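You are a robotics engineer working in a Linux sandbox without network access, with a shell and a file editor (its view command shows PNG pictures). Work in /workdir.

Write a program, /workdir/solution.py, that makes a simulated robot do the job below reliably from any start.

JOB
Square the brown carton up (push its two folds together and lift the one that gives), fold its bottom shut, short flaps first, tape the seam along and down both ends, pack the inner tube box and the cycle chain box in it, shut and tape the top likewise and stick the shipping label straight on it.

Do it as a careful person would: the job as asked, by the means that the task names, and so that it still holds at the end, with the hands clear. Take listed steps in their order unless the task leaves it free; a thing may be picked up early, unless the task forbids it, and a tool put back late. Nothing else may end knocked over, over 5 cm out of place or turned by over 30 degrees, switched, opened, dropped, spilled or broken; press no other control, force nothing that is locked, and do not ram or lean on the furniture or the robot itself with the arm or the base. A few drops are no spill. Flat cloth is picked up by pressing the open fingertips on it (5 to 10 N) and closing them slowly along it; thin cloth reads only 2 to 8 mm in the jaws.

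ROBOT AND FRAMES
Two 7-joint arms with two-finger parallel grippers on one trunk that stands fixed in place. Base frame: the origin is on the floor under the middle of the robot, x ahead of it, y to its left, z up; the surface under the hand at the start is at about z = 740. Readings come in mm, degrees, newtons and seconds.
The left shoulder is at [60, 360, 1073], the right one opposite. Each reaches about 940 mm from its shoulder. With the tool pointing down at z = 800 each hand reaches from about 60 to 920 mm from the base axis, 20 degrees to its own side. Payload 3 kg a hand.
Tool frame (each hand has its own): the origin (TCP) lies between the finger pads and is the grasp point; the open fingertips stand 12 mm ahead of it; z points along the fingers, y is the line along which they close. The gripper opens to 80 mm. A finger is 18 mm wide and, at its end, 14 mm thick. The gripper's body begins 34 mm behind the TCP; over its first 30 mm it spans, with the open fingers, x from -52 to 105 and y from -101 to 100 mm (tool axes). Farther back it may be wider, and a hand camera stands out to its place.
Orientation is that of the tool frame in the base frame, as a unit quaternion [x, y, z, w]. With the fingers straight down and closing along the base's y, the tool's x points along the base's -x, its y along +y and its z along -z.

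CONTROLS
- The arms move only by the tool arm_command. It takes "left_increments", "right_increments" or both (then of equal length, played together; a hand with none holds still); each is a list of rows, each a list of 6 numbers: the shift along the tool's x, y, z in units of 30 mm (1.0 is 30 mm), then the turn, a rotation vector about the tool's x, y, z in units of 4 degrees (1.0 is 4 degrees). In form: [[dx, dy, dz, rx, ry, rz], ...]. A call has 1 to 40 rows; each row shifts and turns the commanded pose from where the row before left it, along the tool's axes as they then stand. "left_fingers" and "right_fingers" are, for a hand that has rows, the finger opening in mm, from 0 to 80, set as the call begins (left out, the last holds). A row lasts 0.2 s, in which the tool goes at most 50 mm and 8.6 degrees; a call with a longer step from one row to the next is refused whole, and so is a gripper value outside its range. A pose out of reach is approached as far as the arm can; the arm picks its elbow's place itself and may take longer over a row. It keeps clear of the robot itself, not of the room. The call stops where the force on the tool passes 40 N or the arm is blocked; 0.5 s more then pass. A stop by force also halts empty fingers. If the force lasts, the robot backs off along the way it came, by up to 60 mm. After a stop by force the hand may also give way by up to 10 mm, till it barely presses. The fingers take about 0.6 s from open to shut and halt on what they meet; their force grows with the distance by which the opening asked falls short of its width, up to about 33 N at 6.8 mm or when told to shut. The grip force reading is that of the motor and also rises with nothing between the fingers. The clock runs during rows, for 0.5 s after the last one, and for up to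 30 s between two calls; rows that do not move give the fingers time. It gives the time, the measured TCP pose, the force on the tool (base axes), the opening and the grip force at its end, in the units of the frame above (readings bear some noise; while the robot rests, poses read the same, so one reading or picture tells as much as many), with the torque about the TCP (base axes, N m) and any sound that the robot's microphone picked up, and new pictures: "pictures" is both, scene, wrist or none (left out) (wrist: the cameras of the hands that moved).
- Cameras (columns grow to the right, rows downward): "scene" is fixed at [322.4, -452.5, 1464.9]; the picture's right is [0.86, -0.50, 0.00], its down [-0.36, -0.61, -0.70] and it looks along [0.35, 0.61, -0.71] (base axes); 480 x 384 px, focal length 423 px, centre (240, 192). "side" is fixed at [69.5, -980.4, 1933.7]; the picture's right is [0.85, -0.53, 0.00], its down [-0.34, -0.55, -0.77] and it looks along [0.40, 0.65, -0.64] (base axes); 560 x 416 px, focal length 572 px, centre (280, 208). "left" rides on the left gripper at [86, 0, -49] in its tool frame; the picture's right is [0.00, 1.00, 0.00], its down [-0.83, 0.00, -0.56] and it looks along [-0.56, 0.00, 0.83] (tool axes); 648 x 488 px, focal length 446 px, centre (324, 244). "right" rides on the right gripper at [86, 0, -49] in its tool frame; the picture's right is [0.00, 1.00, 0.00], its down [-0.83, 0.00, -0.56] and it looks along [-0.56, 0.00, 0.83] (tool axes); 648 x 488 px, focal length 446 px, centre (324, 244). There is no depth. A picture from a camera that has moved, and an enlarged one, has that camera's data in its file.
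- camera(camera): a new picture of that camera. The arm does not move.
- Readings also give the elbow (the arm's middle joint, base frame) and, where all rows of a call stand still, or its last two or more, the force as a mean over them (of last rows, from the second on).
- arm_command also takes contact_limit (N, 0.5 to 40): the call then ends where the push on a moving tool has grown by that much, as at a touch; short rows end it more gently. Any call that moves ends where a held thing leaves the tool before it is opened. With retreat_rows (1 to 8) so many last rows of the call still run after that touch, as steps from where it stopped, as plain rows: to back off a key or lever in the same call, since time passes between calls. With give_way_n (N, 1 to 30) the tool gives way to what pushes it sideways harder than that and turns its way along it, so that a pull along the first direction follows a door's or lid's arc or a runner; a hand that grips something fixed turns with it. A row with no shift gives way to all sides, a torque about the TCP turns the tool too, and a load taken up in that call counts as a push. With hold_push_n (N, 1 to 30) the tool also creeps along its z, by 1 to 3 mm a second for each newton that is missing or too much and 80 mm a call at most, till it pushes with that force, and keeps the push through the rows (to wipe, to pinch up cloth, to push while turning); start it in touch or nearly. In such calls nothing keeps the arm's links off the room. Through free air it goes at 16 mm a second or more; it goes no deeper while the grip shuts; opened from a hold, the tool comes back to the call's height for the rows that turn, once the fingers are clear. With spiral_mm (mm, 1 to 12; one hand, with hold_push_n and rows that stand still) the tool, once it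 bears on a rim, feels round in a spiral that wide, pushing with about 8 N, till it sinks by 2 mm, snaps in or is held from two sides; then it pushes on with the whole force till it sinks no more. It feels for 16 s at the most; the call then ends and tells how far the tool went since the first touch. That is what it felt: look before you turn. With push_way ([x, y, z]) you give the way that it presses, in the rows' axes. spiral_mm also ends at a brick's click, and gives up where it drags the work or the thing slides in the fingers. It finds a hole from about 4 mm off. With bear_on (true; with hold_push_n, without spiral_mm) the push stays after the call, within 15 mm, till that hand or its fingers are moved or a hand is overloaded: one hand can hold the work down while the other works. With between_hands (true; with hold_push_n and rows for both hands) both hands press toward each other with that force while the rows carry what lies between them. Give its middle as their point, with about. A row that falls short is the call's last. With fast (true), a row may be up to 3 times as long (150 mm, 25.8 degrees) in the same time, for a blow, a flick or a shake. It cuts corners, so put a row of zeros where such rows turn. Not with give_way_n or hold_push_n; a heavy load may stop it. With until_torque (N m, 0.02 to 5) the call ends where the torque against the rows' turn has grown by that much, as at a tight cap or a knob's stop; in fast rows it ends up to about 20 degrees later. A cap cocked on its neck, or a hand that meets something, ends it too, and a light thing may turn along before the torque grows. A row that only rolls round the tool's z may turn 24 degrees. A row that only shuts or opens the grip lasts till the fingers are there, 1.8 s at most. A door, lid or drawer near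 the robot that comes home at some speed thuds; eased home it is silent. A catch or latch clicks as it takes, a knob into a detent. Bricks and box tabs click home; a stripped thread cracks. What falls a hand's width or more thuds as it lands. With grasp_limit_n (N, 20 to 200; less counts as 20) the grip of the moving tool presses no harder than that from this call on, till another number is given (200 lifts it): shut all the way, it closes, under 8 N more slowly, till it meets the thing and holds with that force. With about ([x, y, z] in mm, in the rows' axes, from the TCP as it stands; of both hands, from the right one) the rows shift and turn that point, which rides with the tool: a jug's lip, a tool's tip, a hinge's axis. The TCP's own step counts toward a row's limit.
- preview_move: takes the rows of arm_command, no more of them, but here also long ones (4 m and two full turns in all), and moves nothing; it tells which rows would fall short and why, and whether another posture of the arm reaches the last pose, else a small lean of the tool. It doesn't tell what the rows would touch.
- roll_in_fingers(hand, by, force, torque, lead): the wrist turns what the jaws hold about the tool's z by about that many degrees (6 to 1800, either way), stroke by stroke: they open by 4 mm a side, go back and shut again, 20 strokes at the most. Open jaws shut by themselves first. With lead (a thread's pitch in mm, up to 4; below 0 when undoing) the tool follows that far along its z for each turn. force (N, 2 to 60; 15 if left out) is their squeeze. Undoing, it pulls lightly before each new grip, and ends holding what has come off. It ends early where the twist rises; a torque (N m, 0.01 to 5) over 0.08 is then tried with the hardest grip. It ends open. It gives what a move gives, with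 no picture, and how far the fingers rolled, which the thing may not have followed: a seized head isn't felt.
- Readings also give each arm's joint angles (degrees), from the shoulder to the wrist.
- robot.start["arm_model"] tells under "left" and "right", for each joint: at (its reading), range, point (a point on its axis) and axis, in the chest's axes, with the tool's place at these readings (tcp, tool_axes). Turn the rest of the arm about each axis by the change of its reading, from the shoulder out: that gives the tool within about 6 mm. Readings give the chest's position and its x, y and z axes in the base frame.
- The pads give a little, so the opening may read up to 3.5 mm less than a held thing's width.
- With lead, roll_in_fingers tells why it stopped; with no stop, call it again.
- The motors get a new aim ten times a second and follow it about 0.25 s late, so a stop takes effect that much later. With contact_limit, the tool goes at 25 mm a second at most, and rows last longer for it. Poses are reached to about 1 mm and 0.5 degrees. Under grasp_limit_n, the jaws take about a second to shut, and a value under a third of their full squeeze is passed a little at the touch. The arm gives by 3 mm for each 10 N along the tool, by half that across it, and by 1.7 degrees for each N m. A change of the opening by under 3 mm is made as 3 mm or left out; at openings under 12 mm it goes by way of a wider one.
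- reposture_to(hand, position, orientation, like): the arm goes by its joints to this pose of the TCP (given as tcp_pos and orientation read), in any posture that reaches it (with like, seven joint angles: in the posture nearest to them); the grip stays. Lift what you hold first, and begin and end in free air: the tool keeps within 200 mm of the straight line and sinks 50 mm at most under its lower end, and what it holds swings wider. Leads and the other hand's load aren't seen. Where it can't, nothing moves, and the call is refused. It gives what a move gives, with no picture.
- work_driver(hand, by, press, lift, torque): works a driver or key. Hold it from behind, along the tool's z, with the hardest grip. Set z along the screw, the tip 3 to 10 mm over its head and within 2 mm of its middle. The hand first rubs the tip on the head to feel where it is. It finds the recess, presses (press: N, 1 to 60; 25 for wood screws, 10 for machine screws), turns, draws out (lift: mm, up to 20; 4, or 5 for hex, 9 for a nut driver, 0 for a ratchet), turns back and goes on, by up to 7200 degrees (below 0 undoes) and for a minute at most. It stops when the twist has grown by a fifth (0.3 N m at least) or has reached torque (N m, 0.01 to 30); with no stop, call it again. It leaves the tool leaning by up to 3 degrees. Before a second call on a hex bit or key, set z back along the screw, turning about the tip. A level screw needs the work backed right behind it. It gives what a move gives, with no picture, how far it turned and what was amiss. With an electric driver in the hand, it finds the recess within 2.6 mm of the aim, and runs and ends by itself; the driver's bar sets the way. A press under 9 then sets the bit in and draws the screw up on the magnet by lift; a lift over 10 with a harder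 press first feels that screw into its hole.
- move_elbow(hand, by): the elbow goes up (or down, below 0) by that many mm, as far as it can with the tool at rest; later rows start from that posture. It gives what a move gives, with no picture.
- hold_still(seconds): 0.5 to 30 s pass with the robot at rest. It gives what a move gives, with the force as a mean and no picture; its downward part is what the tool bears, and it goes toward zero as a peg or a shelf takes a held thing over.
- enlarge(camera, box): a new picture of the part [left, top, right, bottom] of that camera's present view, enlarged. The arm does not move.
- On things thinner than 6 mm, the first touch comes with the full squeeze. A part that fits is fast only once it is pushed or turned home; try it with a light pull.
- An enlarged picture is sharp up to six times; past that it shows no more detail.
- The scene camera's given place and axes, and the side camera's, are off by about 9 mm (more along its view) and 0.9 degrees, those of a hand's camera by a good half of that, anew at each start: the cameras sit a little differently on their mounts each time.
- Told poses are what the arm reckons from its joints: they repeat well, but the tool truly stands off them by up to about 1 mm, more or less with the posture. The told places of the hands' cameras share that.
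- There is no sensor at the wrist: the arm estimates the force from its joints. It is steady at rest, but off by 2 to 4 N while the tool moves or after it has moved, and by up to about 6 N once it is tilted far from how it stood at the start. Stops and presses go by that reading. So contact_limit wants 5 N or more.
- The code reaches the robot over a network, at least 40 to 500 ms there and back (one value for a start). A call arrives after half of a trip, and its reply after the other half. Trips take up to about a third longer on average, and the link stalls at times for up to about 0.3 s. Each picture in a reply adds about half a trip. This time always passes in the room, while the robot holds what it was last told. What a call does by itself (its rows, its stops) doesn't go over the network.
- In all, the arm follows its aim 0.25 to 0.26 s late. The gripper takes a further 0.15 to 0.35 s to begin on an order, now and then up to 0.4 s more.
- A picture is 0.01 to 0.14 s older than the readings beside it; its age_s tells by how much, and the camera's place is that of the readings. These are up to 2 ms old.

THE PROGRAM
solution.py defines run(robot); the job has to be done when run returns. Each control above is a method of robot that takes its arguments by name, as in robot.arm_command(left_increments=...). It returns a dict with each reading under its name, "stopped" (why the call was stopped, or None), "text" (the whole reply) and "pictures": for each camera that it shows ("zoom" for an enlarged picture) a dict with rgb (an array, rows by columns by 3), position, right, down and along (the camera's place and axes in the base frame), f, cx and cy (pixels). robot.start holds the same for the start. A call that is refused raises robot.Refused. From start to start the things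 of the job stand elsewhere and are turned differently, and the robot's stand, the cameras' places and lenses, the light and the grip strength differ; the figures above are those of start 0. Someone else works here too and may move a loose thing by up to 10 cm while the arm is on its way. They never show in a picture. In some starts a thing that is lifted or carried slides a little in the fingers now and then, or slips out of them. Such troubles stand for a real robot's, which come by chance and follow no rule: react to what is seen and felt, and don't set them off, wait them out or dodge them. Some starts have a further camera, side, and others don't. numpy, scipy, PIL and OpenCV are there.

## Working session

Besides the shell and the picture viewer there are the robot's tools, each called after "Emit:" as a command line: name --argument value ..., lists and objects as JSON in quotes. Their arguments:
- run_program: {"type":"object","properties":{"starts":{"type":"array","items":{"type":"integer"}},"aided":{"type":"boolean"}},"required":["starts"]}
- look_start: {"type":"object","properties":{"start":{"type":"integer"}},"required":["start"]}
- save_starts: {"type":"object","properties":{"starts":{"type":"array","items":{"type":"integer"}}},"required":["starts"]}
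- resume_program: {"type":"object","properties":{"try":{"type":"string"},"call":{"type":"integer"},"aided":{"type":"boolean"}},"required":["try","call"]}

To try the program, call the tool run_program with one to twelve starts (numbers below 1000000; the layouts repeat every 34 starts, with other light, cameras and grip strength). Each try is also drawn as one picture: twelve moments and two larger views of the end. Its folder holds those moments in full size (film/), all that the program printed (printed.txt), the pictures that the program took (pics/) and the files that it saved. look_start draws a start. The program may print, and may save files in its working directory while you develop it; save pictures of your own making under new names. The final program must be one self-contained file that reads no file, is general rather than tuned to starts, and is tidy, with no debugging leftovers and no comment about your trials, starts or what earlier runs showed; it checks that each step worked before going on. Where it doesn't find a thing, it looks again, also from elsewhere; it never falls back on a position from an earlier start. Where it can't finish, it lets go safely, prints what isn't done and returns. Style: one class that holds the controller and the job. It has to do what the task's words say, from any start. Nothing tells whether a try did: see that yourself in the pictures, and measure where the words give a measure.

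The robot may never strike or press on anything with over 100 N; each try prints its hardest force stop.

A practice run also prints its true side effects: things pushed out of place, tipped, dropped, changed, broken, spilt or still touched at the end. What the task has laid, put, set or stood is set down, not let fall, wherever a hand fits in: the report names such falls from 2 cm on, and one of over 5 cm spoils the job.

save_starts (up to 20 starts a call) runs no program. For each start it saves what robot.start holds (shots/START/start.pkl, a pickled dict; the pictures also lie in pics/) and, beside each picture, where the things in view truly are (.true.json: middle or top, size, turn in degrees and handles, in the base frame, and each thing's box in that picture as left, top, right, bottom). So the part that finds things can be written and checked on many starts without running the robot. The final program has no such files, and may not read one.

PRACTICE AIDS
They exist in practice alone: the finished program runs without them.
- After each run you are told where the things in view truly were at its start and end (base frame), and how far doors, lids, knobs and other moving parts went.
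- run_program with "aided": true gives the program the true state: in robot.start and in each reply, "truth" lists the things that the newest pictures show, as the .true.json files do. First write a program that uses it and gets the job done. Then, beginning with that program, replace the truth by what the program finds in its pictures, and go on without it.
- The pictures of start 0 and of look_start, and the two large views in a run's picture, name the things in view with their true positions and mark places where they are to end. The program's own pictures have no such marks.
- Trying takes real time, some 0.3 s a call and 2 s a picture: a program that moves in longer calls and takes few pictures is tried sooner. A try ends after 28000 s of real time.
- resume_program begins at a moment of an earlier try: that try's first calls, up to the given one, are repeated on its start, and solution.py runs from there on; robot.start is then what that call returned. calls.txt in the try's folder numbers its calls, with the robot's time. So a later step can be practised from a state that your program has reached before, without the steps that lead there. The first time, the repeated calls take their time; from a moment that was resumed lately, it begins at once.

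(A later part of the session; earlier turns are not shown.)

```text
truly, parts that move: brown carton back bottom flap turns from 90 (shut) to 0 (open) degrees: 0 at the start, -1.9 to 90.3 on the way, 90 at the end; brown carton right bottom flap turns from 90 (shut) to 0 (open) degrees: -0 at the start, -0 to 116.2 on the way, 89.7 at the end; brown carton back wall turns from 90 (shut) to 0 (open) degrees: 178 at the start, 45 to 178 on the way, 87.8 at the end; brown carton front bottom flap turns from 90 (shut) to 0 (open) degrees: 0 at the start, -0.4 to 90.3 on the way, 90 at the end; brown carton left bottom flap turns from 90 (shut) to 0 (open) degrees: 0 at the start, 0 to 116 on the way, 89.7 at the end; brown carton left wall turns from 90 (shut) to 0 (open) degrees: 2 at the start, 2 to 135 on the way, 92.2 at the end; brown carton back top flap turns from 90 (shut) to 0 (open) degrees: 0 at the start, -0.1 to 90.3 on the way, 90.2 at the end; brown carton right top flap turns from 90 (shut) to 0 (open) degrees: -0 at the start, -0 to 115.9 on the way, 89.9 at the end
While packing the cycle chain box, a move fell short: stopped in row 20 (left hand): the held thing left the tool; the commanded pose is now the measured one; looking again.
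While taping the top, a move fell short: stopped in row 14 (left hand): the held thing left the tool; the commanded pose is now the measured one; looking again.
The job is done.

start 1029: the program ran to its end; ended at 1345 s after 591 calls; force stops 0; side effects: none; picture: runs/105_start1029/film.png
truly, at the start (base frame, mm): brown carton middle [578.0, 195.0, 742.0], turned -90.0 degrees; inner tube box middle [561.0, 505.0, 764.0], turned -116.0 degrees; brown carton inside top [538.0, 195.0, 818.0], turned -90.0 degrees; cycle chain box middle [463.0, 425.0, 756.0], turned -95.0 degrees; shipping label middle [683.0, 435.0, 815.0], turned -90.0 degrees; brown carton back wall middle [578.0, 45.0, 751.0], turned to 178.0 degrees (shut 90.0, open 0.0); brown carton back top flap middle [662.0, 45.0, 751.0], turned to 0.0 degrees (shut 90.0, open 0.0); brown carton back bottom flap middle [494.0, 45.0, 751.0], turned to 0.0 degrees (shut 90.0, open 0.0); brown carton right wall middle [578.0, 10.0, 744.0], turned to 2.0 degrees (shut 90.0, open 0.0); brown carton left wall middle [578.0, 230.0, 748.0], turned to 2.0 degrees (shut 90.0, open 0.0); brown carton front top flap middle [662.0, 195.0, 742.0], turned to 0.0 degrees (shut 90.0, open 0.0); brown carton front bottom flap middle [494.0, 195.0, 742.0], turned to 0.0 degrees (shut 90.0, open 0.0); brown carton right top flap middle [658.0, 10.0, 744.0], turned to -0.0 degrees (shut 90.0, open 0.0); brown carton right bottom flap middle [498.0, 10.0, 744.0], turned to -0.0 degrees (shut 90.0, open 0.0); brown carton left top flap middle [658.0, 230.0, 748.0], turned to 0.0 degrees (shut 90.0, open 0.0); brown carton left bottom flap middle [498.0, 230.0, 748.0], turned to 0.0 degrees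 (shut 90.0, open 0.0)
truly, at the end (base frame, mm): brown carton middle [566.0, 22.0, 787.0], turned 174.0 degrees; inner tube box middle [537.0, 103.0, 771.0], turned -95.0 degrees; brown carton inside top [573.0, 98.0, 748.0], turned 174.0 degrees; cycle chain box middle [597.0, 93.0, 762.0], turned -99.0 degrees; shipping label middle [547.0, 66.0, 835.0], turned -96.0 degrees; brown carton front top flap middle [569.0, 60.0, 833.0], turned to 90.2 degrees (shut 90.0, open 0.0); brown carton right top flap middle [497.0, 107.0, 829.0], turned to 89.9 degrees (shut 90.0, open 0.0); red tape gun middle [604.0, -181.0, 769.0], turned 5.0 degrees; brown carton back top flap middle [571.0, 137.0, 833.0], turned to 90.2 degrees (shut 90.0, open 0.0); brown carton left top flap middle [643.0, 90.0, 829.0], turned to 89.9 degrees (shut 90.0, open 0.0); brown carton right wall middle [459.0, 109.0, 787.0], turned to 87.6 degrees (shut 90.0, open 0.0); brown carton left wall middle [682.0, 88.0, 787.0], turned to 87.6 degrees (shut 90.0, open 0.0); brown carton front bottom flap middle [569.0, 60.0, 742.0], turned to 90.0 degrees (shut 90.0, open 0.0); brown carton back wall middle [575.0, 175.0, 787.0], turned to 92.4 degrees (shut 90.0, open 0.0); brown carton left bottom flap middle [643.0, 90.0, 745.0], turned to 89.7 degrees (shut 90.0, open 0.0); planet pinion middle [488.0, -365.0, 745.0], turned -76.0 degrees
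truly, parts that move: brown carton back wall turns from 90 (shut) to 0 (open) degrees: 178 at the start, 45 to 178 on the way, 92.4 at the end; brown carton back top flap turns from 90 (shut) to 0 (open) degrees: 0 at the start, -1.8 to 90.3 on the way, 90.2 at the end; brown carton back bottom flap turns from 90 (shut) to 0 (open) degrees: 0 at the start, -1.7 to 90.3 on the way, 90 at the end; brown carton right wall turns from 90 (shut) to 0 (open) degrees: 2 at the start, 2 to 135 on the way, 87.6 at the end; brown carton left wall turns from 90 (shut) to 0 (open) degrees: 2 at the start, 2 to 135 on the way, 87.6 at the end; brown carton front top flap turns from 90 (shut) to 0 (open) degrees: 0 at the start, -0.5 to 90.3 on the way, 90.2 at the end; brown carton front bottom flap turns from 90 (shut) to 0 (open) degrees: 0 at the start, -0.2 to 90.3 on the way, 90 at the end; brown carton right top flap turns from 90 (shut) to 0 (open) degrees: -0 at the start, -0 to 114.5 on the way, 89.9 at the end
The job is done.

start 1031: the program ran to its end; ended at 1664 s after 814 calls; force stops 0; side effects: none; picture: runs/105_start1031/film.png
truly, at the start (base frame, mm): brown carton middle [624.0, 133.0, 742.0], turned -64.0 degrees; inner tube box middle [681.0, 406.0, 764.0], turned -9.0 degrees; brown carton inside top [589.0, 115.0, 818.0], turned -64.0 degrees; cycle chain box middle [548.0, 413.0, 756.0], turned 89.0 degrees; shipping label middle [800.0, 463.0, 815.0], turned -94.0 degrees; brown carton back bottom flap middle [614.0, -39.0, 751.0], turned to 0.0 degrees (shut 90.0, open 0.0); brown carton back wall middle [690.0, -2.0, 751.0], turned to 178.0 degrees (shut 90.0, open 0.0); brown carton front bottom flap middle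 [549.0, 96.0, 742.0], turned to 0.0 degrees (shut 90.0, open 0.0); brown carton left bottom flap middle [537.0, 129.0, 748.0], turned to 0.0 degrees (shut 90.0, open 0.0); red tape gun middle [702.0, -183.0, 769.0], turned 5.0 degrees; brown carton left wall middle [609.0, 164.0, 748.0], turned to 2.0 degrees (shut 90.0, open 0.0); brown carton back top flap middle [765.0, 35.0, 751.0], turned to 0.0 degrees (shut 90.0, open 0.0); brown carton front top flap middle [700.0, 169.0, 742.0], turned to 0.0 degrees (shut 90.0, open 0.0); brown carton left top flap middle [681.0, 199.0, 748.0], turned to 0.0 degrees (shut 90.0, open 0.0); planet pinion middle [588.0, -365.0, 745.0], turned -76.0 degrees; hub cone middle [688.0, -365.0, 747.0], turned -90.0 degrees
truly, at the end (base frame, mm): brown carton middle [654.0, 172.0, 787.0], turned -20.0 degrees; brown carton inside top [627.0, 100.0, 748.0], turned -20.0 degrees; shipping label middle [624.0, 138.0, 835.0], turned -110.0 degrees; brown carton back top flap middle [620.0, 61.0, 833.0], turned to 90.2 degrees (shut 90.0, open 0.0); brown carton left top flap middle [562.0, 125.0, 829.0], turned to 90.0 degrees (shut 90.0, open 0.0); brown carton back wall middle [607.0, 25.0, 787.0], turned to 92.4 degrees (shut 90.0, open 0.0); brown carton front top flap middle [641.0, 136.0, 833.0], turned to 90.3 degrees (shut 90.0, open 0.0); brown carton right top flap middle [699.0, 72.0, 829.0], turned to 90.0 degrees (shut 90.0, open 0.0); brown carton left wall middle [525.0, 137.0, 787.0], turned to 87.6 degrees (shut 90.0, open 0.0); brown carton back bottom flap middle [620.0, 61.0, 742.0], turned to 90.0 degrees (shut 90.0, open 0.0); brown carton right wall middle [735.0, 60.0, 787.0], turned to 87.6 degrees (shut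 90.0, open 0.0); brown carton left bottom flap middle [562.0, 125.0, 745.0], turned to 89.7 degrees (shut 90.0, open 0.0); brown carton front bottom flap middle [641.0, 136.0, 742.0], turned to 90.0 degrees (shut 90.0, open 0.0); red tape gun middle [703.0, -183.0, 769.0], turned 5.0 degrees
truly, parts that move: brown carton back bottom flap turns from 90 (shut) to 0 (open) degrees: 0 at the start, -2 to 90.3 on the way, 90 at the end; brown carton back wall turns from 90 (shut) to 0 (open) degrees: 178 at the start, 45 to 178 on the way, 92.4 at the end; brown carton front bottom flap turns from 90 (shut) to 0 (open) degrees: 0 at the start, -0.2 to 90.3 on the way, 90 at the end; brown carton left bottom flap turns from 90 (shut) to 0 (open) degrees: 0 at the start, 0 to 115.9 on the way, 89.7 at the end; brown carton left wall turns from 90 (shut) to 0 (open) degrees: 2 at the start, 2 to 135 on the way, 87.6 at the end; brown carton back top flap turns from 90 (shut) to 0 (open) degrees: 0 at the start, 0 to 90.3 on the way, 90.2 at the end; brown carton front top flap turns from 90 (shut) to 0 (open) degrees: 0 at the start, -1.8 to 90.3 on the way, 90.3 at the end; brown carton left top flap turns from 90 (shut) to 0 (open) degrees: 0 at the start, 0 to 115.6 on the way, 90 at the end
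While taping the bottom, a move through the air was stopped: stopped (right hand): the held thing left the tool; the commanded pose is now the measured one; looking again.
While packing the inner tube box, a move fell short: stopped in row 23 (left hand): the held thing left the tool; the commanded pose is now the measured one; looking again.
While packing the inner tube box, a move fell short: stopped in row 13 (left hand): the held thing left the tool; the commanded pose is now the measured one; looking again.
The job is done.

start 1032: the program ran to its end; ended at 1503 s after 645 calls; force stops 0; side effects: none; picture: runs/105_start1032/film.png
truly, at the start (base frame, mm): inner tube box middle [813.0, -99.0, 764.0], turned -138.0 degrees; brown carton inside top [653.0, -232.0, 818.0], turned -147.0 degrees; cycle chain box middle [762.0, -1.0, 756.0], turned 73.0 degrees; shipping label middle [926.0, -204.0, 815.0], turned -116.0 degrees; brown carton right bottom flap middle [476.0, -299.0, 744.0], turned to -0.0 degrees (shut 90.0, open 0.0); brown carton right wall middle [520.0, -366.0, 744.0], turned to 2.0 degrees (shut 90.0, open 0.0); brown carton back bottom flap middle [504.0, -277.0, 751.0], turned to 0.0 degrees (shut 90.0, open 0.0); brown carton back wall middle [549.0, -347.0, 751.0], turned to 178.0 degrees (shut 90.0, open 0.0); brown carton right top flap middle [564.0, -433.0, 744.0], turned to -0.0 degrees (shut 90.0, open 0.0); brown carton back top flap middle [595.0, -417.0, 751.0], turned to 0.0 degrees (shut 90.0, open 0.0); red tape gun middle [438.0, -555.0, 769.0], turned -40.0 degrees; brown carton front bottom flap middle [629.0, -195.0, 742.0], turned to 0.0 degrees (shut 90.0, open 0.0); brown carton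 left bottom flap middle [661.0, -179.0, 748.0], turned to 0.0 degrees (shut 90.0, open 0.0); brown carton left wall middle [704.0, -246.0, 748.0], turned to 2.0 degrees (shut 90.0, open 0.0); brown carton front top flap middle [721.0, -335.0, 742.0], turned to 0.0 degrees (shut 90.0, open 0.0); brown carton left top flap middle [748.0, -313.0, 748.0], turned to 0.0 degrees (shut 90.0, open 0.0)
truly, at the end (base frame, mm): brown carton middle [580.0, -391.0, 787.0], turned 174.0 degrees; inner tube box middle [547.0, -308.0, 771.0], turned -97.0 degrees; brown carton inside top [588.0, -314.0, 748.0], turned 174.0 degrees; cycle chain box middle [619.0, -315.0, 763.0], turned -96.0 degrees; shipping label middle [573.0, -280.0, 835.0], turned -97.0 degrees; brown carton front top flap middle [584.0, -353.0, 833.0], turned to 90.2 degrees (shut 90.0, open 0.0); brown carton right top flap middle [512.0, -305.0, 829.0], turned to 90.0 degrees (shut 90.0, open 0.0); brown carton back top flap middle [587.0, -275.0, 833.0], turned to 90.3 degrees (shut 90.0, open 0.0); brown carton left top flap middle [659.0, -323.0, 829.0], turned to 90.0 degrees (shut 90.0, open 0.0); brown carton back wall middle [591.0, -237.0, 787.0], turned to 92.3 degrees (shut 90.0, open 0.0); brown carton right wall middle [474.0, -302.0, 787.0], turned to 87.7 degrees (shut 90.0, open 0.0); brown carton right bottom flap middle [512.0, -305.0, 745.0], turned to 89.7 degrees (shut 90.0, open 0.0); brown carton left wall middle [697.0, -326.0, 787.0], turned to 87.7 degrees (shut 90.0, open 0.0); brown carton back bottom flap middle [587.0, -275.0, 742.0], turned to 90.0 degrees (shut 90.0, open 0.0); red tape gun middle [439.0, -555.0, 769.0], turned -38.0 degrees; brown carton left bottom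 flap middle [659.0, -323.0, 745.0], turned to 89.7 degrees (shut 90.0, open 0.0)
truly, parts that move: brown carton right bottom flap turns from 90 (shut) to 0 (open) degrees: -0 at the start, -0 to 115.6 on the way, 89.7 at the end; brown carton right wall turns from 90 (shut) to 0 (open) degrees: 2 at the start, 2 to 135 on the way, 87.7 at the end; brown carton back bottom flap turns from 90 (shut) to 0 (open) degrees: 0 at the start, -1.9 to 90.3 on the way, 90 at the end; brown carton back wall turns from 90 (shut) to 0 (open) degrees: 178 at the start, 45 to 178 on the way, 92.3 at the end; brown carton right top flap turns from 90 (shut) to 0 (open) degrees: -0 at the start, -0.3 to 115.4 on the way, 90 at the end; brown carton back top flap turns from 90 (shut) to 0 (open) degrees: 0 at the start, -1.8 to 90.3 on the way, 90.3 at the end; brown carton front bottom flap turns from 90 (shut) to 0 (open) degrees: 0 at the start, -0.4 to 90.3 on the way, 90 at the end; brown carton left bottom flap turns from 90 (shut) to 0 (open) degrees: 0 at the start, 0 to 116.1 on the way, 89.7 at the end
While backing off, a move fell short: out of reach
While packing the inner tube box, a move fell short: stopped in row 8 (right hand): the held thing left the tool; the commanded pose is now the measured one; looking again.
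The job is done.

start 1037: the program ran to its end; ended at 1533 s after 706 calls; force stops 2, the hardest at 68 N; side effects: none; picture: runs/105_start1037/film.png
truly, at the start (base frame, mm): brown carton middle [591.0, 168.0, 742.0], turned -86.0 degrees; inner tube box middle [437.0, 460.0, 764.0], turned 1.0 degrees; brown carton inside top [551.0, 165.0, 818.0], turned -86.0 degrees; cycle chain box middle [408.0, 349.0, 756.0], turned -47.0 degrees; shipping label middle [564.0, 443.0, 815.0], turned -84.0 degrees; brown carton back bottom flap middle [518.0, 12.0, 751.0], turned to 0.0 degrees (shut 90.0, open 0.0); brown carton back wall middle [601.0, 18.0, 751.0], turned to 178.0 degrees (shut 90.0, open 0.0); brown carton front bottom flap middle [507.0, 162.0, 742.0], turned to 0.0 degrees (shut 90.0, open 0.0); brown carton back top flap middle [685.0, 24.0, 751.0], turned to 0.0 degrees (shut 90.0, open 0.0); brown carton left bottom flap middle [508.0, 197.0, 748.0], turned to 0.0 degrees (shut 90.0, open 0.0); label feeder middle [590.0, 446.0, 777.0], turned -84.0 degrees; brown carton left wall middle [588.0, 203.0, 748.0], turned to 2.0 degrees (shut 90.0, open 0.0); red tape gun middle [552.0, -233.0, 769.0], turned 5.0 degrees; brown carton front top flap middle [674.0, 174.0, 742.0], turned to 0.0 degrees (shut 90.0, open 0.0); brown carton left top flap middle [668.0, 208.0, 748.0], turned to 0.0 degrees (shut 90.0, open 0.0); carton leaflet middle [904.0, 144.0, 873.0], turned -96.0 degrees
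truly, at the end (base frame, mm): brown carton middle [515.0, 94.0, 787.0], turned 14.0 degrees; brown carton inside top [533.0, 20.0, 748.0], turned 14.0 degrees; shipping label middle [520.0, -18.0, 835.0], turned -76.0 degrees; brown carton left top flap middle [459.0, -1.0, 829.0], turned to 89.9 degrees (shut 90.0, open 0.0); brown carton front top flap middle [524.0, 57.0, 833.0], turned to 90.2 degrees (shut 90.0, open 0.0); brown carton back top flap middle [536.0, -19.0, 833.0], turned to 90.2 degrees (shut 90.0, open 0.0); brown carton left wall middle [421.0, -8.0, 787.0], turned to 92.4 degrees (shut 90.0, open 0.0); red tape gun middle [556.0, -230.0, 769.0], turned 4.0 degrees; brown carton back wall middle [545.0, -56.0, 787.0], turned to 87.6 degrees (shut 90.0, open 0.0); brown carton right top flap middle [601.0, 38.0, 829.0], turned to 89.9 degrees (shut 90.0, open 0.0); brown carton left bottom flap middle [459.0, -1.0, 745.0], turned to 89.7 degrees (shut 90.0, open 0.0); brown carton front bottom flap middle [524.0, 57.0, 742.0], turned to 90.0 degrees (shut 90.0, open 0.0); brown carton back bottom flap middle [536.0, -19.0, 742.0], turned to 90.0 degrees (shut 90.0, open 0.0); hub cone middle [538.0, -415.0, 747.0], turned -90.0 degrees; planet pinion middle [438.0, -415.0, 745.0], turned -76.0 degrees; axle nut middle [613.0, -415.0, 744.0], turned -90.0 degrees
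truly, parts that move: brown carton back bottom flap turns from 90 (shut) to 0 (open) degrees: 0 at the start, -1.7 to 90.3 on the way, 90 at the end; brown carton back wall turns from 90 (shut) to 0 (open) degrees: 178 at the start, 45 to 178 on the way, 87.6 at the end; brown carton front bottom flap turns from 90 (shut) to 0 (open) degrees: 0 at the start, -1 to 90.3 on the way, 90 at the end; brown carton back top flap turns from 90 (shut) to 0 (open) degrees: 0 at the start, -1.9 to 90.3 on the way, 90.2 at the end; brown carton left bottom flap turns from 90 (shut) to 0 (open) degrees: 0 at the start, 0 to 115.7 on the way, 89.7 at the end; brown carton left wall turns from 90 (shut) to 0 (open) degrees: 2 at the start, 2 to 135 on the way, 92.4 at the end; brown carton front top flap turns from 90 (shut) to 0 (open) degrees: 0 at the start, -0.2 to 90.3 on the way, 90.2 at the end; brown carton left top flap turns from 90 (shut) to 0 (open) degrees: 0 at the start, 0 to 114.7 on the way, 89.9 at the end
While packing the inner tube box, a move fell short: stopped in row 4 (left hand): the force on the tool passed its limit at 68 N (the readings are from after the stop); the commanded pose is now the measured one; looking again.
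While packing the inner tube box, a move fell short: stopped in row 1 (left hand): the force on the tool passed its limit at 40 N (the readings are from after the stop); the commanded pose is now the measured one; looking again.
The job is done.

start 1040: the program ran to its end; ended at 1365 s after 637 calls; force stops 0; side effects: none; picture: runs/105_start1040/film.png
truly, at the start (base frame, mm): brown carton middle [609.0, 109.0, 742.0], turned -83.0 degrees; inner tube box middle [694.0, 325.0, 764.0], turned 107.0 degrees; brown carton inside top [570.0, 105.0, 818.0], turned -83.0 degrees; cycle chain box middle [669.0, 443.0, 756.0], turned 164.0 degrees; shipping label middle [819.0, 414.0, 815.0], turned -116.0 degrees; brown carton back bottom flap middle [544.0, -50.0, 751.0], turned to 0.0 degrees (shut 90.0, open 0.0); brown carton back wall middle [627.0, -39.0, 751.0], turned to 178.0 degrees (shut 90.0, open 0.0); brown carton right bottom flap middle [552.0, -84.0, 744.0], turned to -0.0 degrees (shut 90.0, open 0.0); brown carton right wall middle [632.0, -74.0, 744.0], turned to 2.0 degrees (shut 90.0, open 0.0); brown carton front bottom flap middle [526.0, 99.0, 742.0], turned to 0.0 degrees (shut 90.0, open 0.0); brown carton back top flap middle [711.0, -29.0, 751.0], turned to 0.0 degrees (shut 90.0, open 0.0); brown carton left bottom flap middle [525.0, 134.0, 748.0], turned to 0.0 degrees (shut 90.0, open 0.0); brown carton right top flap middle [711.0, -64.0, 744.0], turned to -0.0 degrees (shut 90.0, open 0.0); brown carton left wall middle [605.0, 144.0, 748.0], turned to 2.0 degrees (shut 90.0, open 0.0); brown carton front top flap middle [692.0, 120.0, 742.0], turned to 0.0 degrees (shut 90.0, open 0.0); brown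 carton left top flap middle [684.0, 154.0, 748.0], turned to 0.0 degrees (shut 90.0, open 0.0)
truly, at the end (base frame, mm): brown carton middle [600.0, -11.0, 787.0], turned 156.0 degrees; inner tube box middle [666.0, 48.0, 771.0], turned -114.0 degrees; brown carton inside top [631.0, 59.0, 748.0], turned 156.0 degrees; cycle chain box middle [593.0, 75.0, 763.0], turned -114.0 degrees; shipping label middle [597.0, 39.0, 835.0], turned -113.0 degrees; brown carton left top flap middle [695.0, 29.0, 829.0], turned to 89.9 degrees (shut 90.0, open 0.0); brown carton back top flap middle [641.0, 97.0, 833.0], turned to 90.2 degrees (shut 90.0, open 0.0); brown carton front top flap middle [616.0, 24.0, 833.0], turned to 90.2 degrees (shut 90.0, open 0.0); brown carton right top flap middle [561.0, 92.0, 829.0], turned to 89.9 degrees (shut 90.0, open 0.0); brown carton left wall middle [731.0, 15.0, 787.0], turned to 87.4 degrees (shut 90.0, open 0.0); brown carton back wall middle [656.0, 132.0, 787.0], turned to 92.6 degrees (shut 90.0, open 0.0); brown carton right wall middle [526.0, 106.0, 787.0], turned to 87.4 degrees (shut 90.0, open 0.0); brown carton left bottom flap middle [695.0, 29.0, 745.0], turned to 89.7 degrees (shut 90.0, open 0.0); brown carton front bottom flap middle [616.0, 24.0, 742.0], turned to 90.0 degrees (shut 90.0, open 0.0); brown carton back bottom flap middle [641.0, 97.0, 742.0], turned to 90.0 degrees (shut 90.0, open 0.0); red tape gun middle [702.0, -231.0, 769.0], turned 5.0 degrees
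truly, parts that move: brown carton back bottom flap turns from 90 (shut) to 0 (open) degrees: 0 at the start, -1.9 to 90.3 on the way, 90 at the end; brown carton back wall turns from 90 (shut) to 0 (open) degrees: 178 at the start, 45 to 178 on the way, 92.6 at the end; brown carton right bottom flap turns from 90 (shut) to 0 (open) degrees: -0 at the start, -0 to 116.1 on the way, 89.7 at the end; brown carton right wall turns from 90 (shut) to 0 (open) degrees: 2 at the start, 2 to 135 on the way, 87.4 at the end; brown carton front bottom flap turns from 90 (shut) to 0 (open) degrees: 0 at the start, -0.2 to 90.3 on the way, 90 at the end; brown carton back top flap turns from 90 (shut) to 0 (open) degrees: 0 at the start, -1.9 to 90.3 on the way, 90.2 at the end; brown carton left bottom flap turns from 90 (shut) to 0 (open) degrees: 0 at the start, 0 to 115.7 on the way, 89.7 at the end; brown carton right top flap turns from 90 (shut) to 0 (open) degrees: -0 at the start, -0 to 115.2 on the way, 89.9 at the end
While taping the top, a move fell short: stopped in row 10 (right hand): the held thing left the tool; the commanded pose is now the measured one; looking again.
The job is done.

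start 1046: the program ran to its end; ended at 1505 s after 661 calls; force stops 0; side effects: none; picture: runs/105_start1046/film.png
truly, at the start (base frame, mm): brown carton middle [568.0, 232.0, 742.0], turned -74.0 degrees; inner tube box middle [628.0, 479.0, 764.0], turned 124.0 degrees; brown carton inside top [530.0, 221.0, 818.0], turned -74.0 degrees; cycle chain box middle [477.0, 423.0, 756.0], turned 95.0 degrees; shipping label middle [736.0, 394.0, 815.0], turned -91.0 degrees; brown carton back bottom flap middle [530.0, 65.0, 751.0], turned to 0.0 degrees (shut 90.0, open 0.0); brown carton back wall middle [611.0, 88.0, 751.0], turned to 178.0 degrees (shut 90.0, open 0.0); brown carton back top flap middle [691.0, 112.0, 751.0], turned to 0.0 degrees (shut 90.0, open 0.0); red tape gun middle [602.0, -183.0, 769.0], turned 5.0 degrees; brown carton front bottom flap middle [488.0, 209.0, 742.0], turned to 0.0 degrees (shut 90.0, open 0.0); brown carton left bottom flap middle [482.0, 243.0, 748.0], turned to 0.0 degrees (shut 90.0, open 0.0); brown carton left wall middle [558.0, 266.0, 748.0], turned to 2.0 degrees (shut 90.0, open 0.0); brown carton front top flap middle [649.0, 256.0, 742.0], turned to 0.0 degrees (shut 90.0, open 0.0); brown carton left top flap middle [635.0, 288.0, 748.0], turned to 0.0 degrees (shut 90.0, open 0.0); carton leaflet middle [929.0, 55.0, 873.0], turned -93.0 degrees
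truly, at the end (base frame, mm): brown carton middle [563.0, 22.0, 787.0], turned 179.0 degrees; inner tube box middle [538.0, 98.0, 771.0], turned 92.0 degrees; cycle chain box middle [599.0, 97.0, 762.0], turned 88.0 degrees; shipping label middle [550.0, 66.0, 835.0], turned -91.0 degrees; brown carton right top flap middle [495.0, 99.0, 829.0], turned to 89.9 degrees (shut 90.0, open 0.0); brown carton front top flap middle [564.0, 60.0, 833.0], turned to 90.2 degrees (shut 90.0, open 0.0); brown carton right wall middle [457.0, 101.0, 787.0], turned to 92.4 degrees (shut 90.0, open 0.0); red tape gun middle [604.0, -184.0, 769.0], turned 5.0 degrees; brown carton back top flap middle [573.0, 137.0, 833.0], turned to 90.2 degrees (shut 90.0, open 0.0); brown carton left top flap middle [642.0, 98.0, 829.0], turned to 89.9 degrees (shut 90.0, open 0.0); brown carton back wall middle [573.0, 175.0, 787.0], turned to 87.6 degrees (shut 90.0, open 0.0); brown carton front bottom flap middle [564.0, 60.0, 742.0], turned to 90.0 degrees (shut 90.0, open 0.0); brown carton left wall middle [680.0, 96.0, 787.0], turned to 92.4 degrees (shut 90.0, open 0.0); brown carton back bottom flap middle [573.0, 137.0, 742.0], turned to 90.0 degrees (shut 90.0, open 0.0); hub cone middle [588.0, -365.0, 747.0], turned -90.0 degrees; brown carton left bottom flap middle [642.0, 98.0, 745.0], turned to 89.7 degrees (shut 90.0, open 0.0)
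truly, parts that move: brown carton back bottom flap turns from 90 (shut) to 0 (open) degrees: 0 at the start, -2 to 90.3 on the way, 90 at the end; brown carton back wall turns from 90 (shut) to 0 (open) degrees: 178 at the start, 45 to 178 on the way, 87.6 at the end; brown carton back top flap turns from 90 (shut) to 0 (open) degrees: 0 at the start, 0 to 90.3 on the way, 90.2 at the end; brown carton front bottom flap turns from 90 (shut) to 0 (open) degrees: 0 at the start, -0.3 to 90.3 on the way, 90 at the end; brown carton left bottom flap turns from 90 (shut) to 0 (open) degrees: 0 at the start, 0 to 115.8 on the way, 89.7 at the end; brown carton left wall turns from 90 (shut) to 0 (open) degrees: 2 at the start, 2 to 135 on the way, 92.4 at the end; brown carton front top flap turns from 90 (shut) to 0 (open) degrees: 0 at the start, -1.9 to 90.3 on the way, 90.2 at the end; brown carton left top flap turns from 90 (shut) to 0 (open) degrees: 0 at the start, 0 to 115.7 on the way, 89.9 at the end
While taping the bottom, a move fell short: stopped in row 6 (right hand): the held thing left the tool; the commanded pose is now the measured one; looking again.
The job is done.

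start 1049: the program ran to its end; ended at 1631 s after 715 calls; force stops 1, the hardest at 40 N; side effects: none; picture: runs/105_start1049/film.png
truly, at the start (base frame, mm): brown carton middle [635.0, -278.0, 742.0], turned -105.0 degrees; inner tube box middle [734.0, -48.0, 764.0], turned 123.0 degrees; brown carton inside top [597.0, -268.0, 818.0], turned -105.0 degrees; cycle chain box middle [819.0, 34.0, 756.0], turned -7.0 degrees; shipping label middle [826.0, -128.0, 815.0], turned -130.0 degrees; brown carton back bottom flap middle [515.0, -401.0, 751.0], turned to 0.0 degrees (shut 90.0, open 0.0); brown carton back wall middle [596.0, -423.0, 751.0], turned to 178.0 degrees (shut 90.0, open 0.0); brown carton right wall middle [586.0, -457.0, 744.0], turned to 2.0 degrees (shut 90.0, open 0.0); brown carton front bottom flap middle [554.0, -256.0, 742.0], turned to 0.0 degrees (shut 90.0, open 0.0); red tape gun middle [438.0, -555.0, 769.0], turned -40.0 degrees; brown carton left bottom flap middle [567.0, -223.0, 748.0], turned to 0.0 degrees (shut 90.0, open 0.0); brown carton left wall middle [644.0, -244.0, 748.0], turned to 2.0 degrees (shut 90.0, open 0.0); brown carton back top flap middle [677.0, -445.0, 751.0], turned to 0.0 degrees (shut 90.0, open 0.0); brown carton right top flap middle [664.0, -478.0, 744.0], turned to -0.0 degrees (shut 90.0, open 0.0); brown carton front top flap middle [716.0, -300.0, 742.0], turned to 0.0 degrees (shut 90.0, open 0.0); brown carton left top flap middle [721.0, -265.0, 748.0], turned to 0.0 degrees (shut 90.0, open 0.0)
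truly, at the end (base frame, mm): brown carton middle [590.0, -237.0, 787.0], turned -6.0 degrees; inner tube box middle [556.0, -312.0, 770.0], turned -96.0 degrees; brown carton inside top [582.0, -314.0, 748.0], turned -6.0 degrees; cycle chain box middle [624.0, -317.0, 763.0], turned 84.0 degrees; shipping label middle [570.0, -277.0, 835.0], turned -96.0 degrees; brown carton back top flap middle [584.0, -353.0, 833.0], turned to 90.2 degrees (shut 90.0, open 0.0); brown carton left top flap middle [512.0, -305.0, 829.0], turned to 90.0 degrees (shut 90.0, open 0.0); brown carton front top flap middle [586.0, -275.0, 833.0], turned to 90.3 degrees (shut 90.0, open 0.0); brown carton right top flap middle [658.0, -323.0, 829.0], turned to 90.0 degrees (shut 90.0, open 0.0); brown carton left wall middle [474.0, -303.0, 787.0], turned to 87.6 degrees (shut 90.0, open 0.0); brown carton back wall middle [580.0, -391.0, 787.0], turned to 92.4 degrees (shut 90.0, open 0.0); brown carton right wall middle [696.0, -326.0, 787.0], turned to 87.6 degrees (shut 90.0, open 0.0); brown carton left bottom flap middle [512.0, -305.0, 745.0], turned to 89.7 degrees (shut 90.0, open 0.0); brown carton back bottom flap middle [584.0, -353.0, 742.0], turned to 90.0 degrees (shut 90.0, open 0.0); brown carton front bottom flap middle [586.0, -275.0, 742.0], turned to 90.0 degrees (shut 90.0, open 0.0); red tape gun middle [439.0, -558.0, 769.0], turned -40.0 degrees
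truly, parts that move: brown carton back bottom flap turns from 90 (shut) to 0 (open) degrees: 0 at the start, -2 to 90.3 on the way, 90 at the end; brown carton back wall turns from 90 (shut) to 0 (open) degrees: 178 at the start, 45 to 178 on the way, 92.4 at the end; brown carton right wall turns from 90 (shut) to 0 (open) degrees: 2 at the start, 2 to 135 on the way, 87.6 at the end; brown carton front bottom flap turns from 90 (shut) to 0 (open) degrees: 0 at the start, -0.3 to 90.3 on the way, 90 at the end; brown carton left bottom flap turns from 90 (shut) to 0 (open) degrees: 0 at the start, 0 to 115.8 on the way, 89.7 at the end; brown carton left wall turns from 90 (shut) to 0 (open) degrees: 2 at the start, 2 to 135 on the way, 87.6 at the end; brown carton back top flap turns from 90 (shut) to 0 (open) degrees: 0 at the start, -0.8 to 90.3 on the way, 90.2 at the end; brown carton right top flap turns from 90 (shut) to 0 (open) degrees: -0 at the start, -0.5 to 115.9 on the way, 90 at the end
While packing the inner tube box, a move fell short: stopped in row 21 (left hand): the force on the tool passed its limit at 40 N (the readings are from after the stop); the commanded pose is now the measured one; looking again.
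The job is done.
```

```bash
cd /workdir; ls runs | tail -15; cmp solution.py /tmp/final_a.py; wc solution.py
```

```text
102_start231
102_start233
102_start234
103_start0
104_start214
105_start1021
105_start1024
105_start1026
105_start1029
105_start1031
105_start1032
105_start1037
105_start1040
105_start1046
105_start1049
  1955  12945 107490 solution.py
```

```bash
cd /workdir; ls runs/105_start1031 runs/105_start1031/film; cat runs/105_start1031/printed.txt | tail -40; ls runs/105_start1031/pics | wc -l
```

```text
runs/105_start1031:
calls.txt
film
film.png
pics
printed.txt
solution.py

runs/105_start1031/film:
00_0s.png
01_41s.png
02_106s.png
03_178s.png
04_273s.png
05_379s.png
06_585s.png
07_827s.png
08_1089s.png
09_1277s.png
10_1493s.png
11_1664s.png
While taping the bottom, a move through the air was stopped: stopped (right hand): the held thing left the tool; the commanded pose is now the measured one; looking again.
While packing the inner tube box, a move fell short: stopped in row 23 (left hand): the held thing left the tool; the commanded pose is now the measured one; looking again.
While packing the inner tube box, a move fell short: stopped in row 13 (left hand): the held thing left the tool; the commanded pose is now the measured one; looking again.
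The job is done.
280
```

View /workdir/runs/105_start1031/film.png

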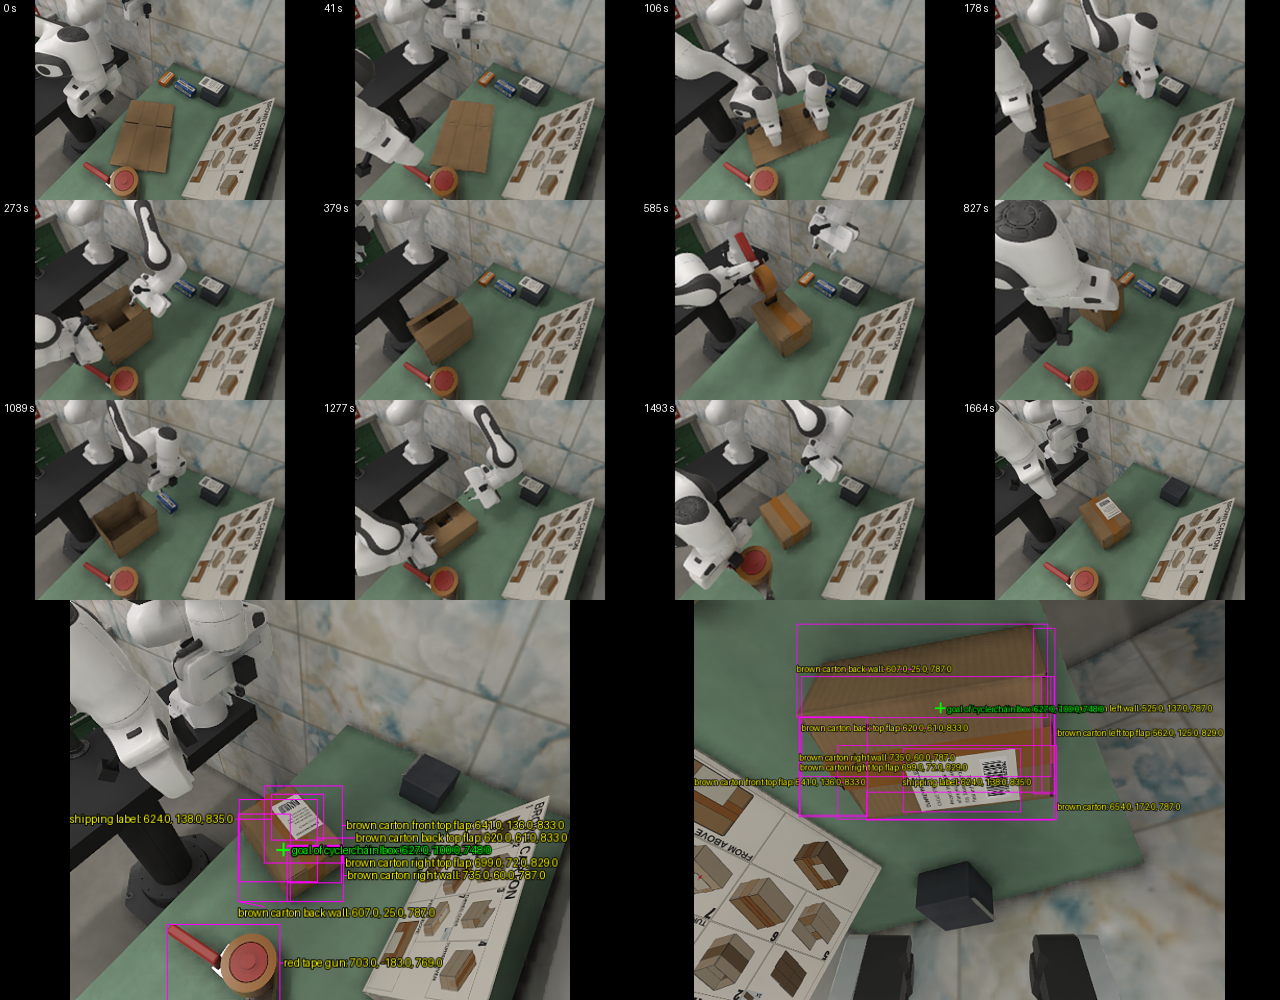

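View /workdir/runs/105_start1037/film.png

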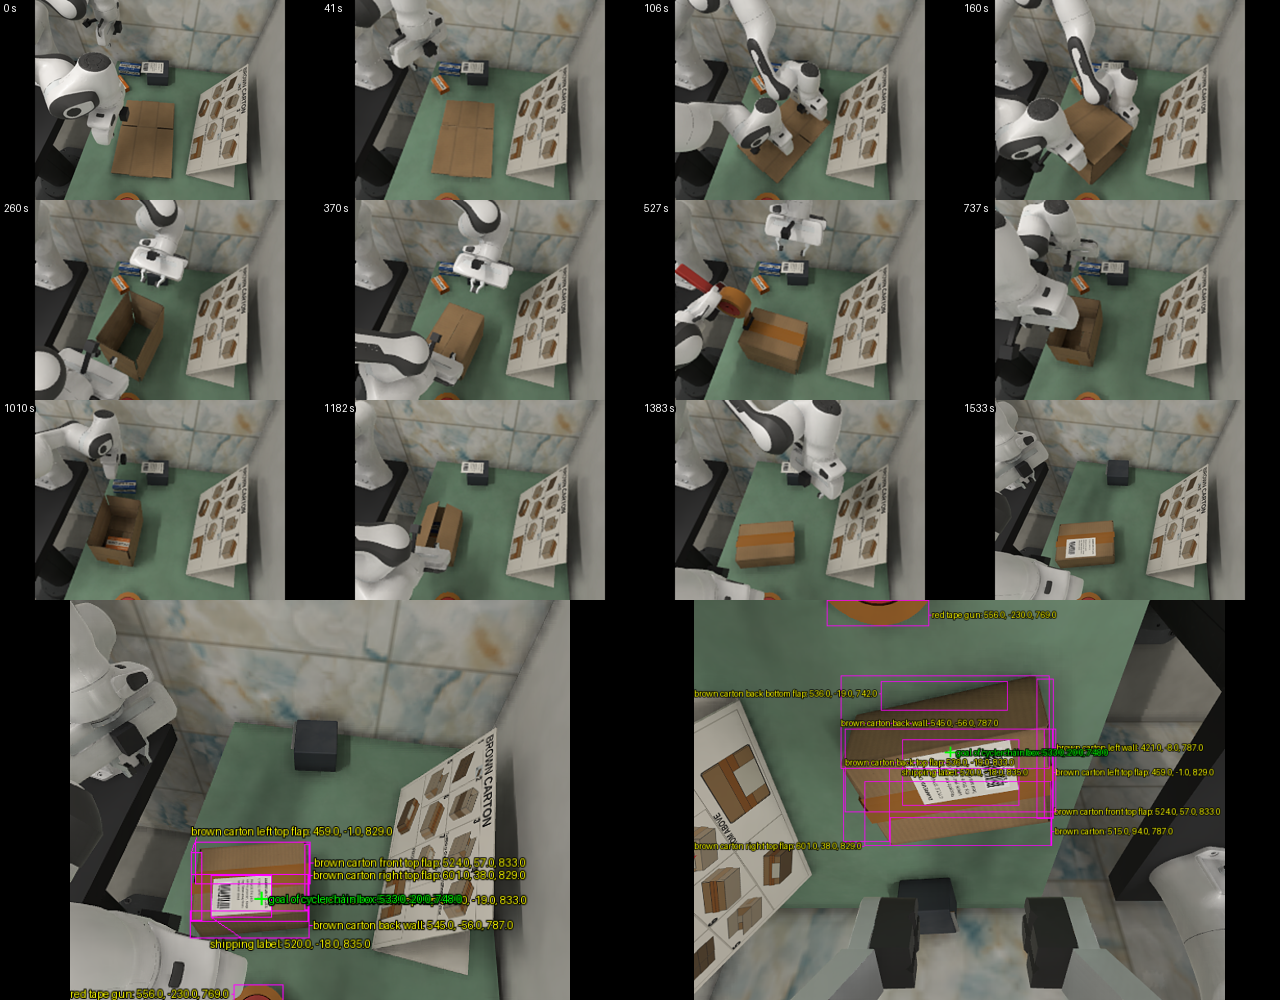

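```bash
cd /workdir; ls runs/105_start1031/pics | grep png | tr '\n' ' '; echo; head -5 runs/105_start1031/calls.txt; wc -l runs/105_*/calls.txt; cat tools/log.sh; ls tools
```

```text
000_left.png 000_right.png 000_scene.png 000_side.png 005_right.png 008_right.png 012_right.png 016_right.png 019_right.png 023_right.png 030_left.png 032_right.png 036_left.png 041_left.png 046_left.png 048_right.png 061_left.png 063_right.png 068_left.png 070_right.png 088_left.png 090_right.png 097_right.png 113_left.png 115_right.png 122_left.png 124_right.png 135_left.png 137_right.png 144_left.png 146_right.png 177_left.png 179_right.png 184_left.png 187_right.png 200_left.png 202_right.png 208_left.png 210_right.png 223_left.png 225_right.png 232_left.png 234_right.png 240_right.png 245_right.png 274_right.png 276_left.png 333_left.png 336_left.png 340_left.png 342_right.png 349_left.png 351_right.png 357_right.png 362_right.png 371_right.png 376_left.png 378_right.png 384_left.png 388_left.png 392_left.png 394_right.png 400_left.png 402_right.png 417_left.png 420_right.png 426_right.png 438_left.png 440_right.png 449_left.png 452_left.png 457_left.png 468_left.png 470_right.png 473_left.png 476_left.png 480_left.png 483_left.png 486_left.png 491_left.png 493_right.png 500_left.png 515_left.png 517_right.png 522_left.png 527_left.png 529_right.png 535_left.png 545_left.png 547_right.png 550_left.png 559_left.png 562_left.png 565_left.png 576_left.png 579_left.png 581_right.png 584_left.png 587_left.png 590_left.png 601_left.png 606_left.png 608_right.png 613_left.png 615_right.png 626_left.png 628_right.png 634_left.png 636_right.png 664_left.png 666_right.png 671_left.png 673_right.png 686_left.png 688_right.png 695_left.png 697_right.png 702_right.png 707_right.png 722_right.png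 724_left.png 771_right.png 778_left.png 780_right.png 786_left.png 789_left.png 792_left.png 794_right.png 797_left.png 800_left.png 804_left.png 816_right.png 818_left.png 823_right.png 825_left.png 828_left.png 838_left.png 840_right.png 869_left.png 871_right.png 
1 1.9 s arm_command
2 4.5 s reposture_to
3 5.7 s hold_still
4 5.9 s camera
5 8.4 s reposture_to
   799 runs/105_start1021/calls.txt
   596 runs/105_start1024/calls.txt
   632 runs/105_start1026/calls.txt
   591 runs/105_start1029/calls.txt
   802 runs/105_start1031/calls.txt
   645 runs/105_start1032/calls.txt
   700 runs/105_start1037/calls.txt
   631 runs/105_start1040/calls.txt
   661 runs/105_start1046/calls.txt
   715 runs/105_start1049/calls.txt
  6772 total
#!/bin/bash
# log.sh RUN : the dev log without the per-move lines
sed -E 's/ *[lr]\[[^]]*\]([lr]\[[^]]*\])? #[0-9]* L \[[^]]*\] F\[[^]]*\] o[0-9]* R \[[^]]*\] F\[[^]]*\] o[0-9]*//g; s/ 0\.00//g' /workdir/runs/$1*/log.txt | grep -v '^ *$'
build.py
cross.py
ed.py
fake.py
fing.py
fing2.py
last.sh
lay.py
lays.py
log.sh
m.py
mont.py
nul.py
off.py
ortho.py
reach.py
recal.py
seamx.py
summ.py
truemount.py
twist.py
```

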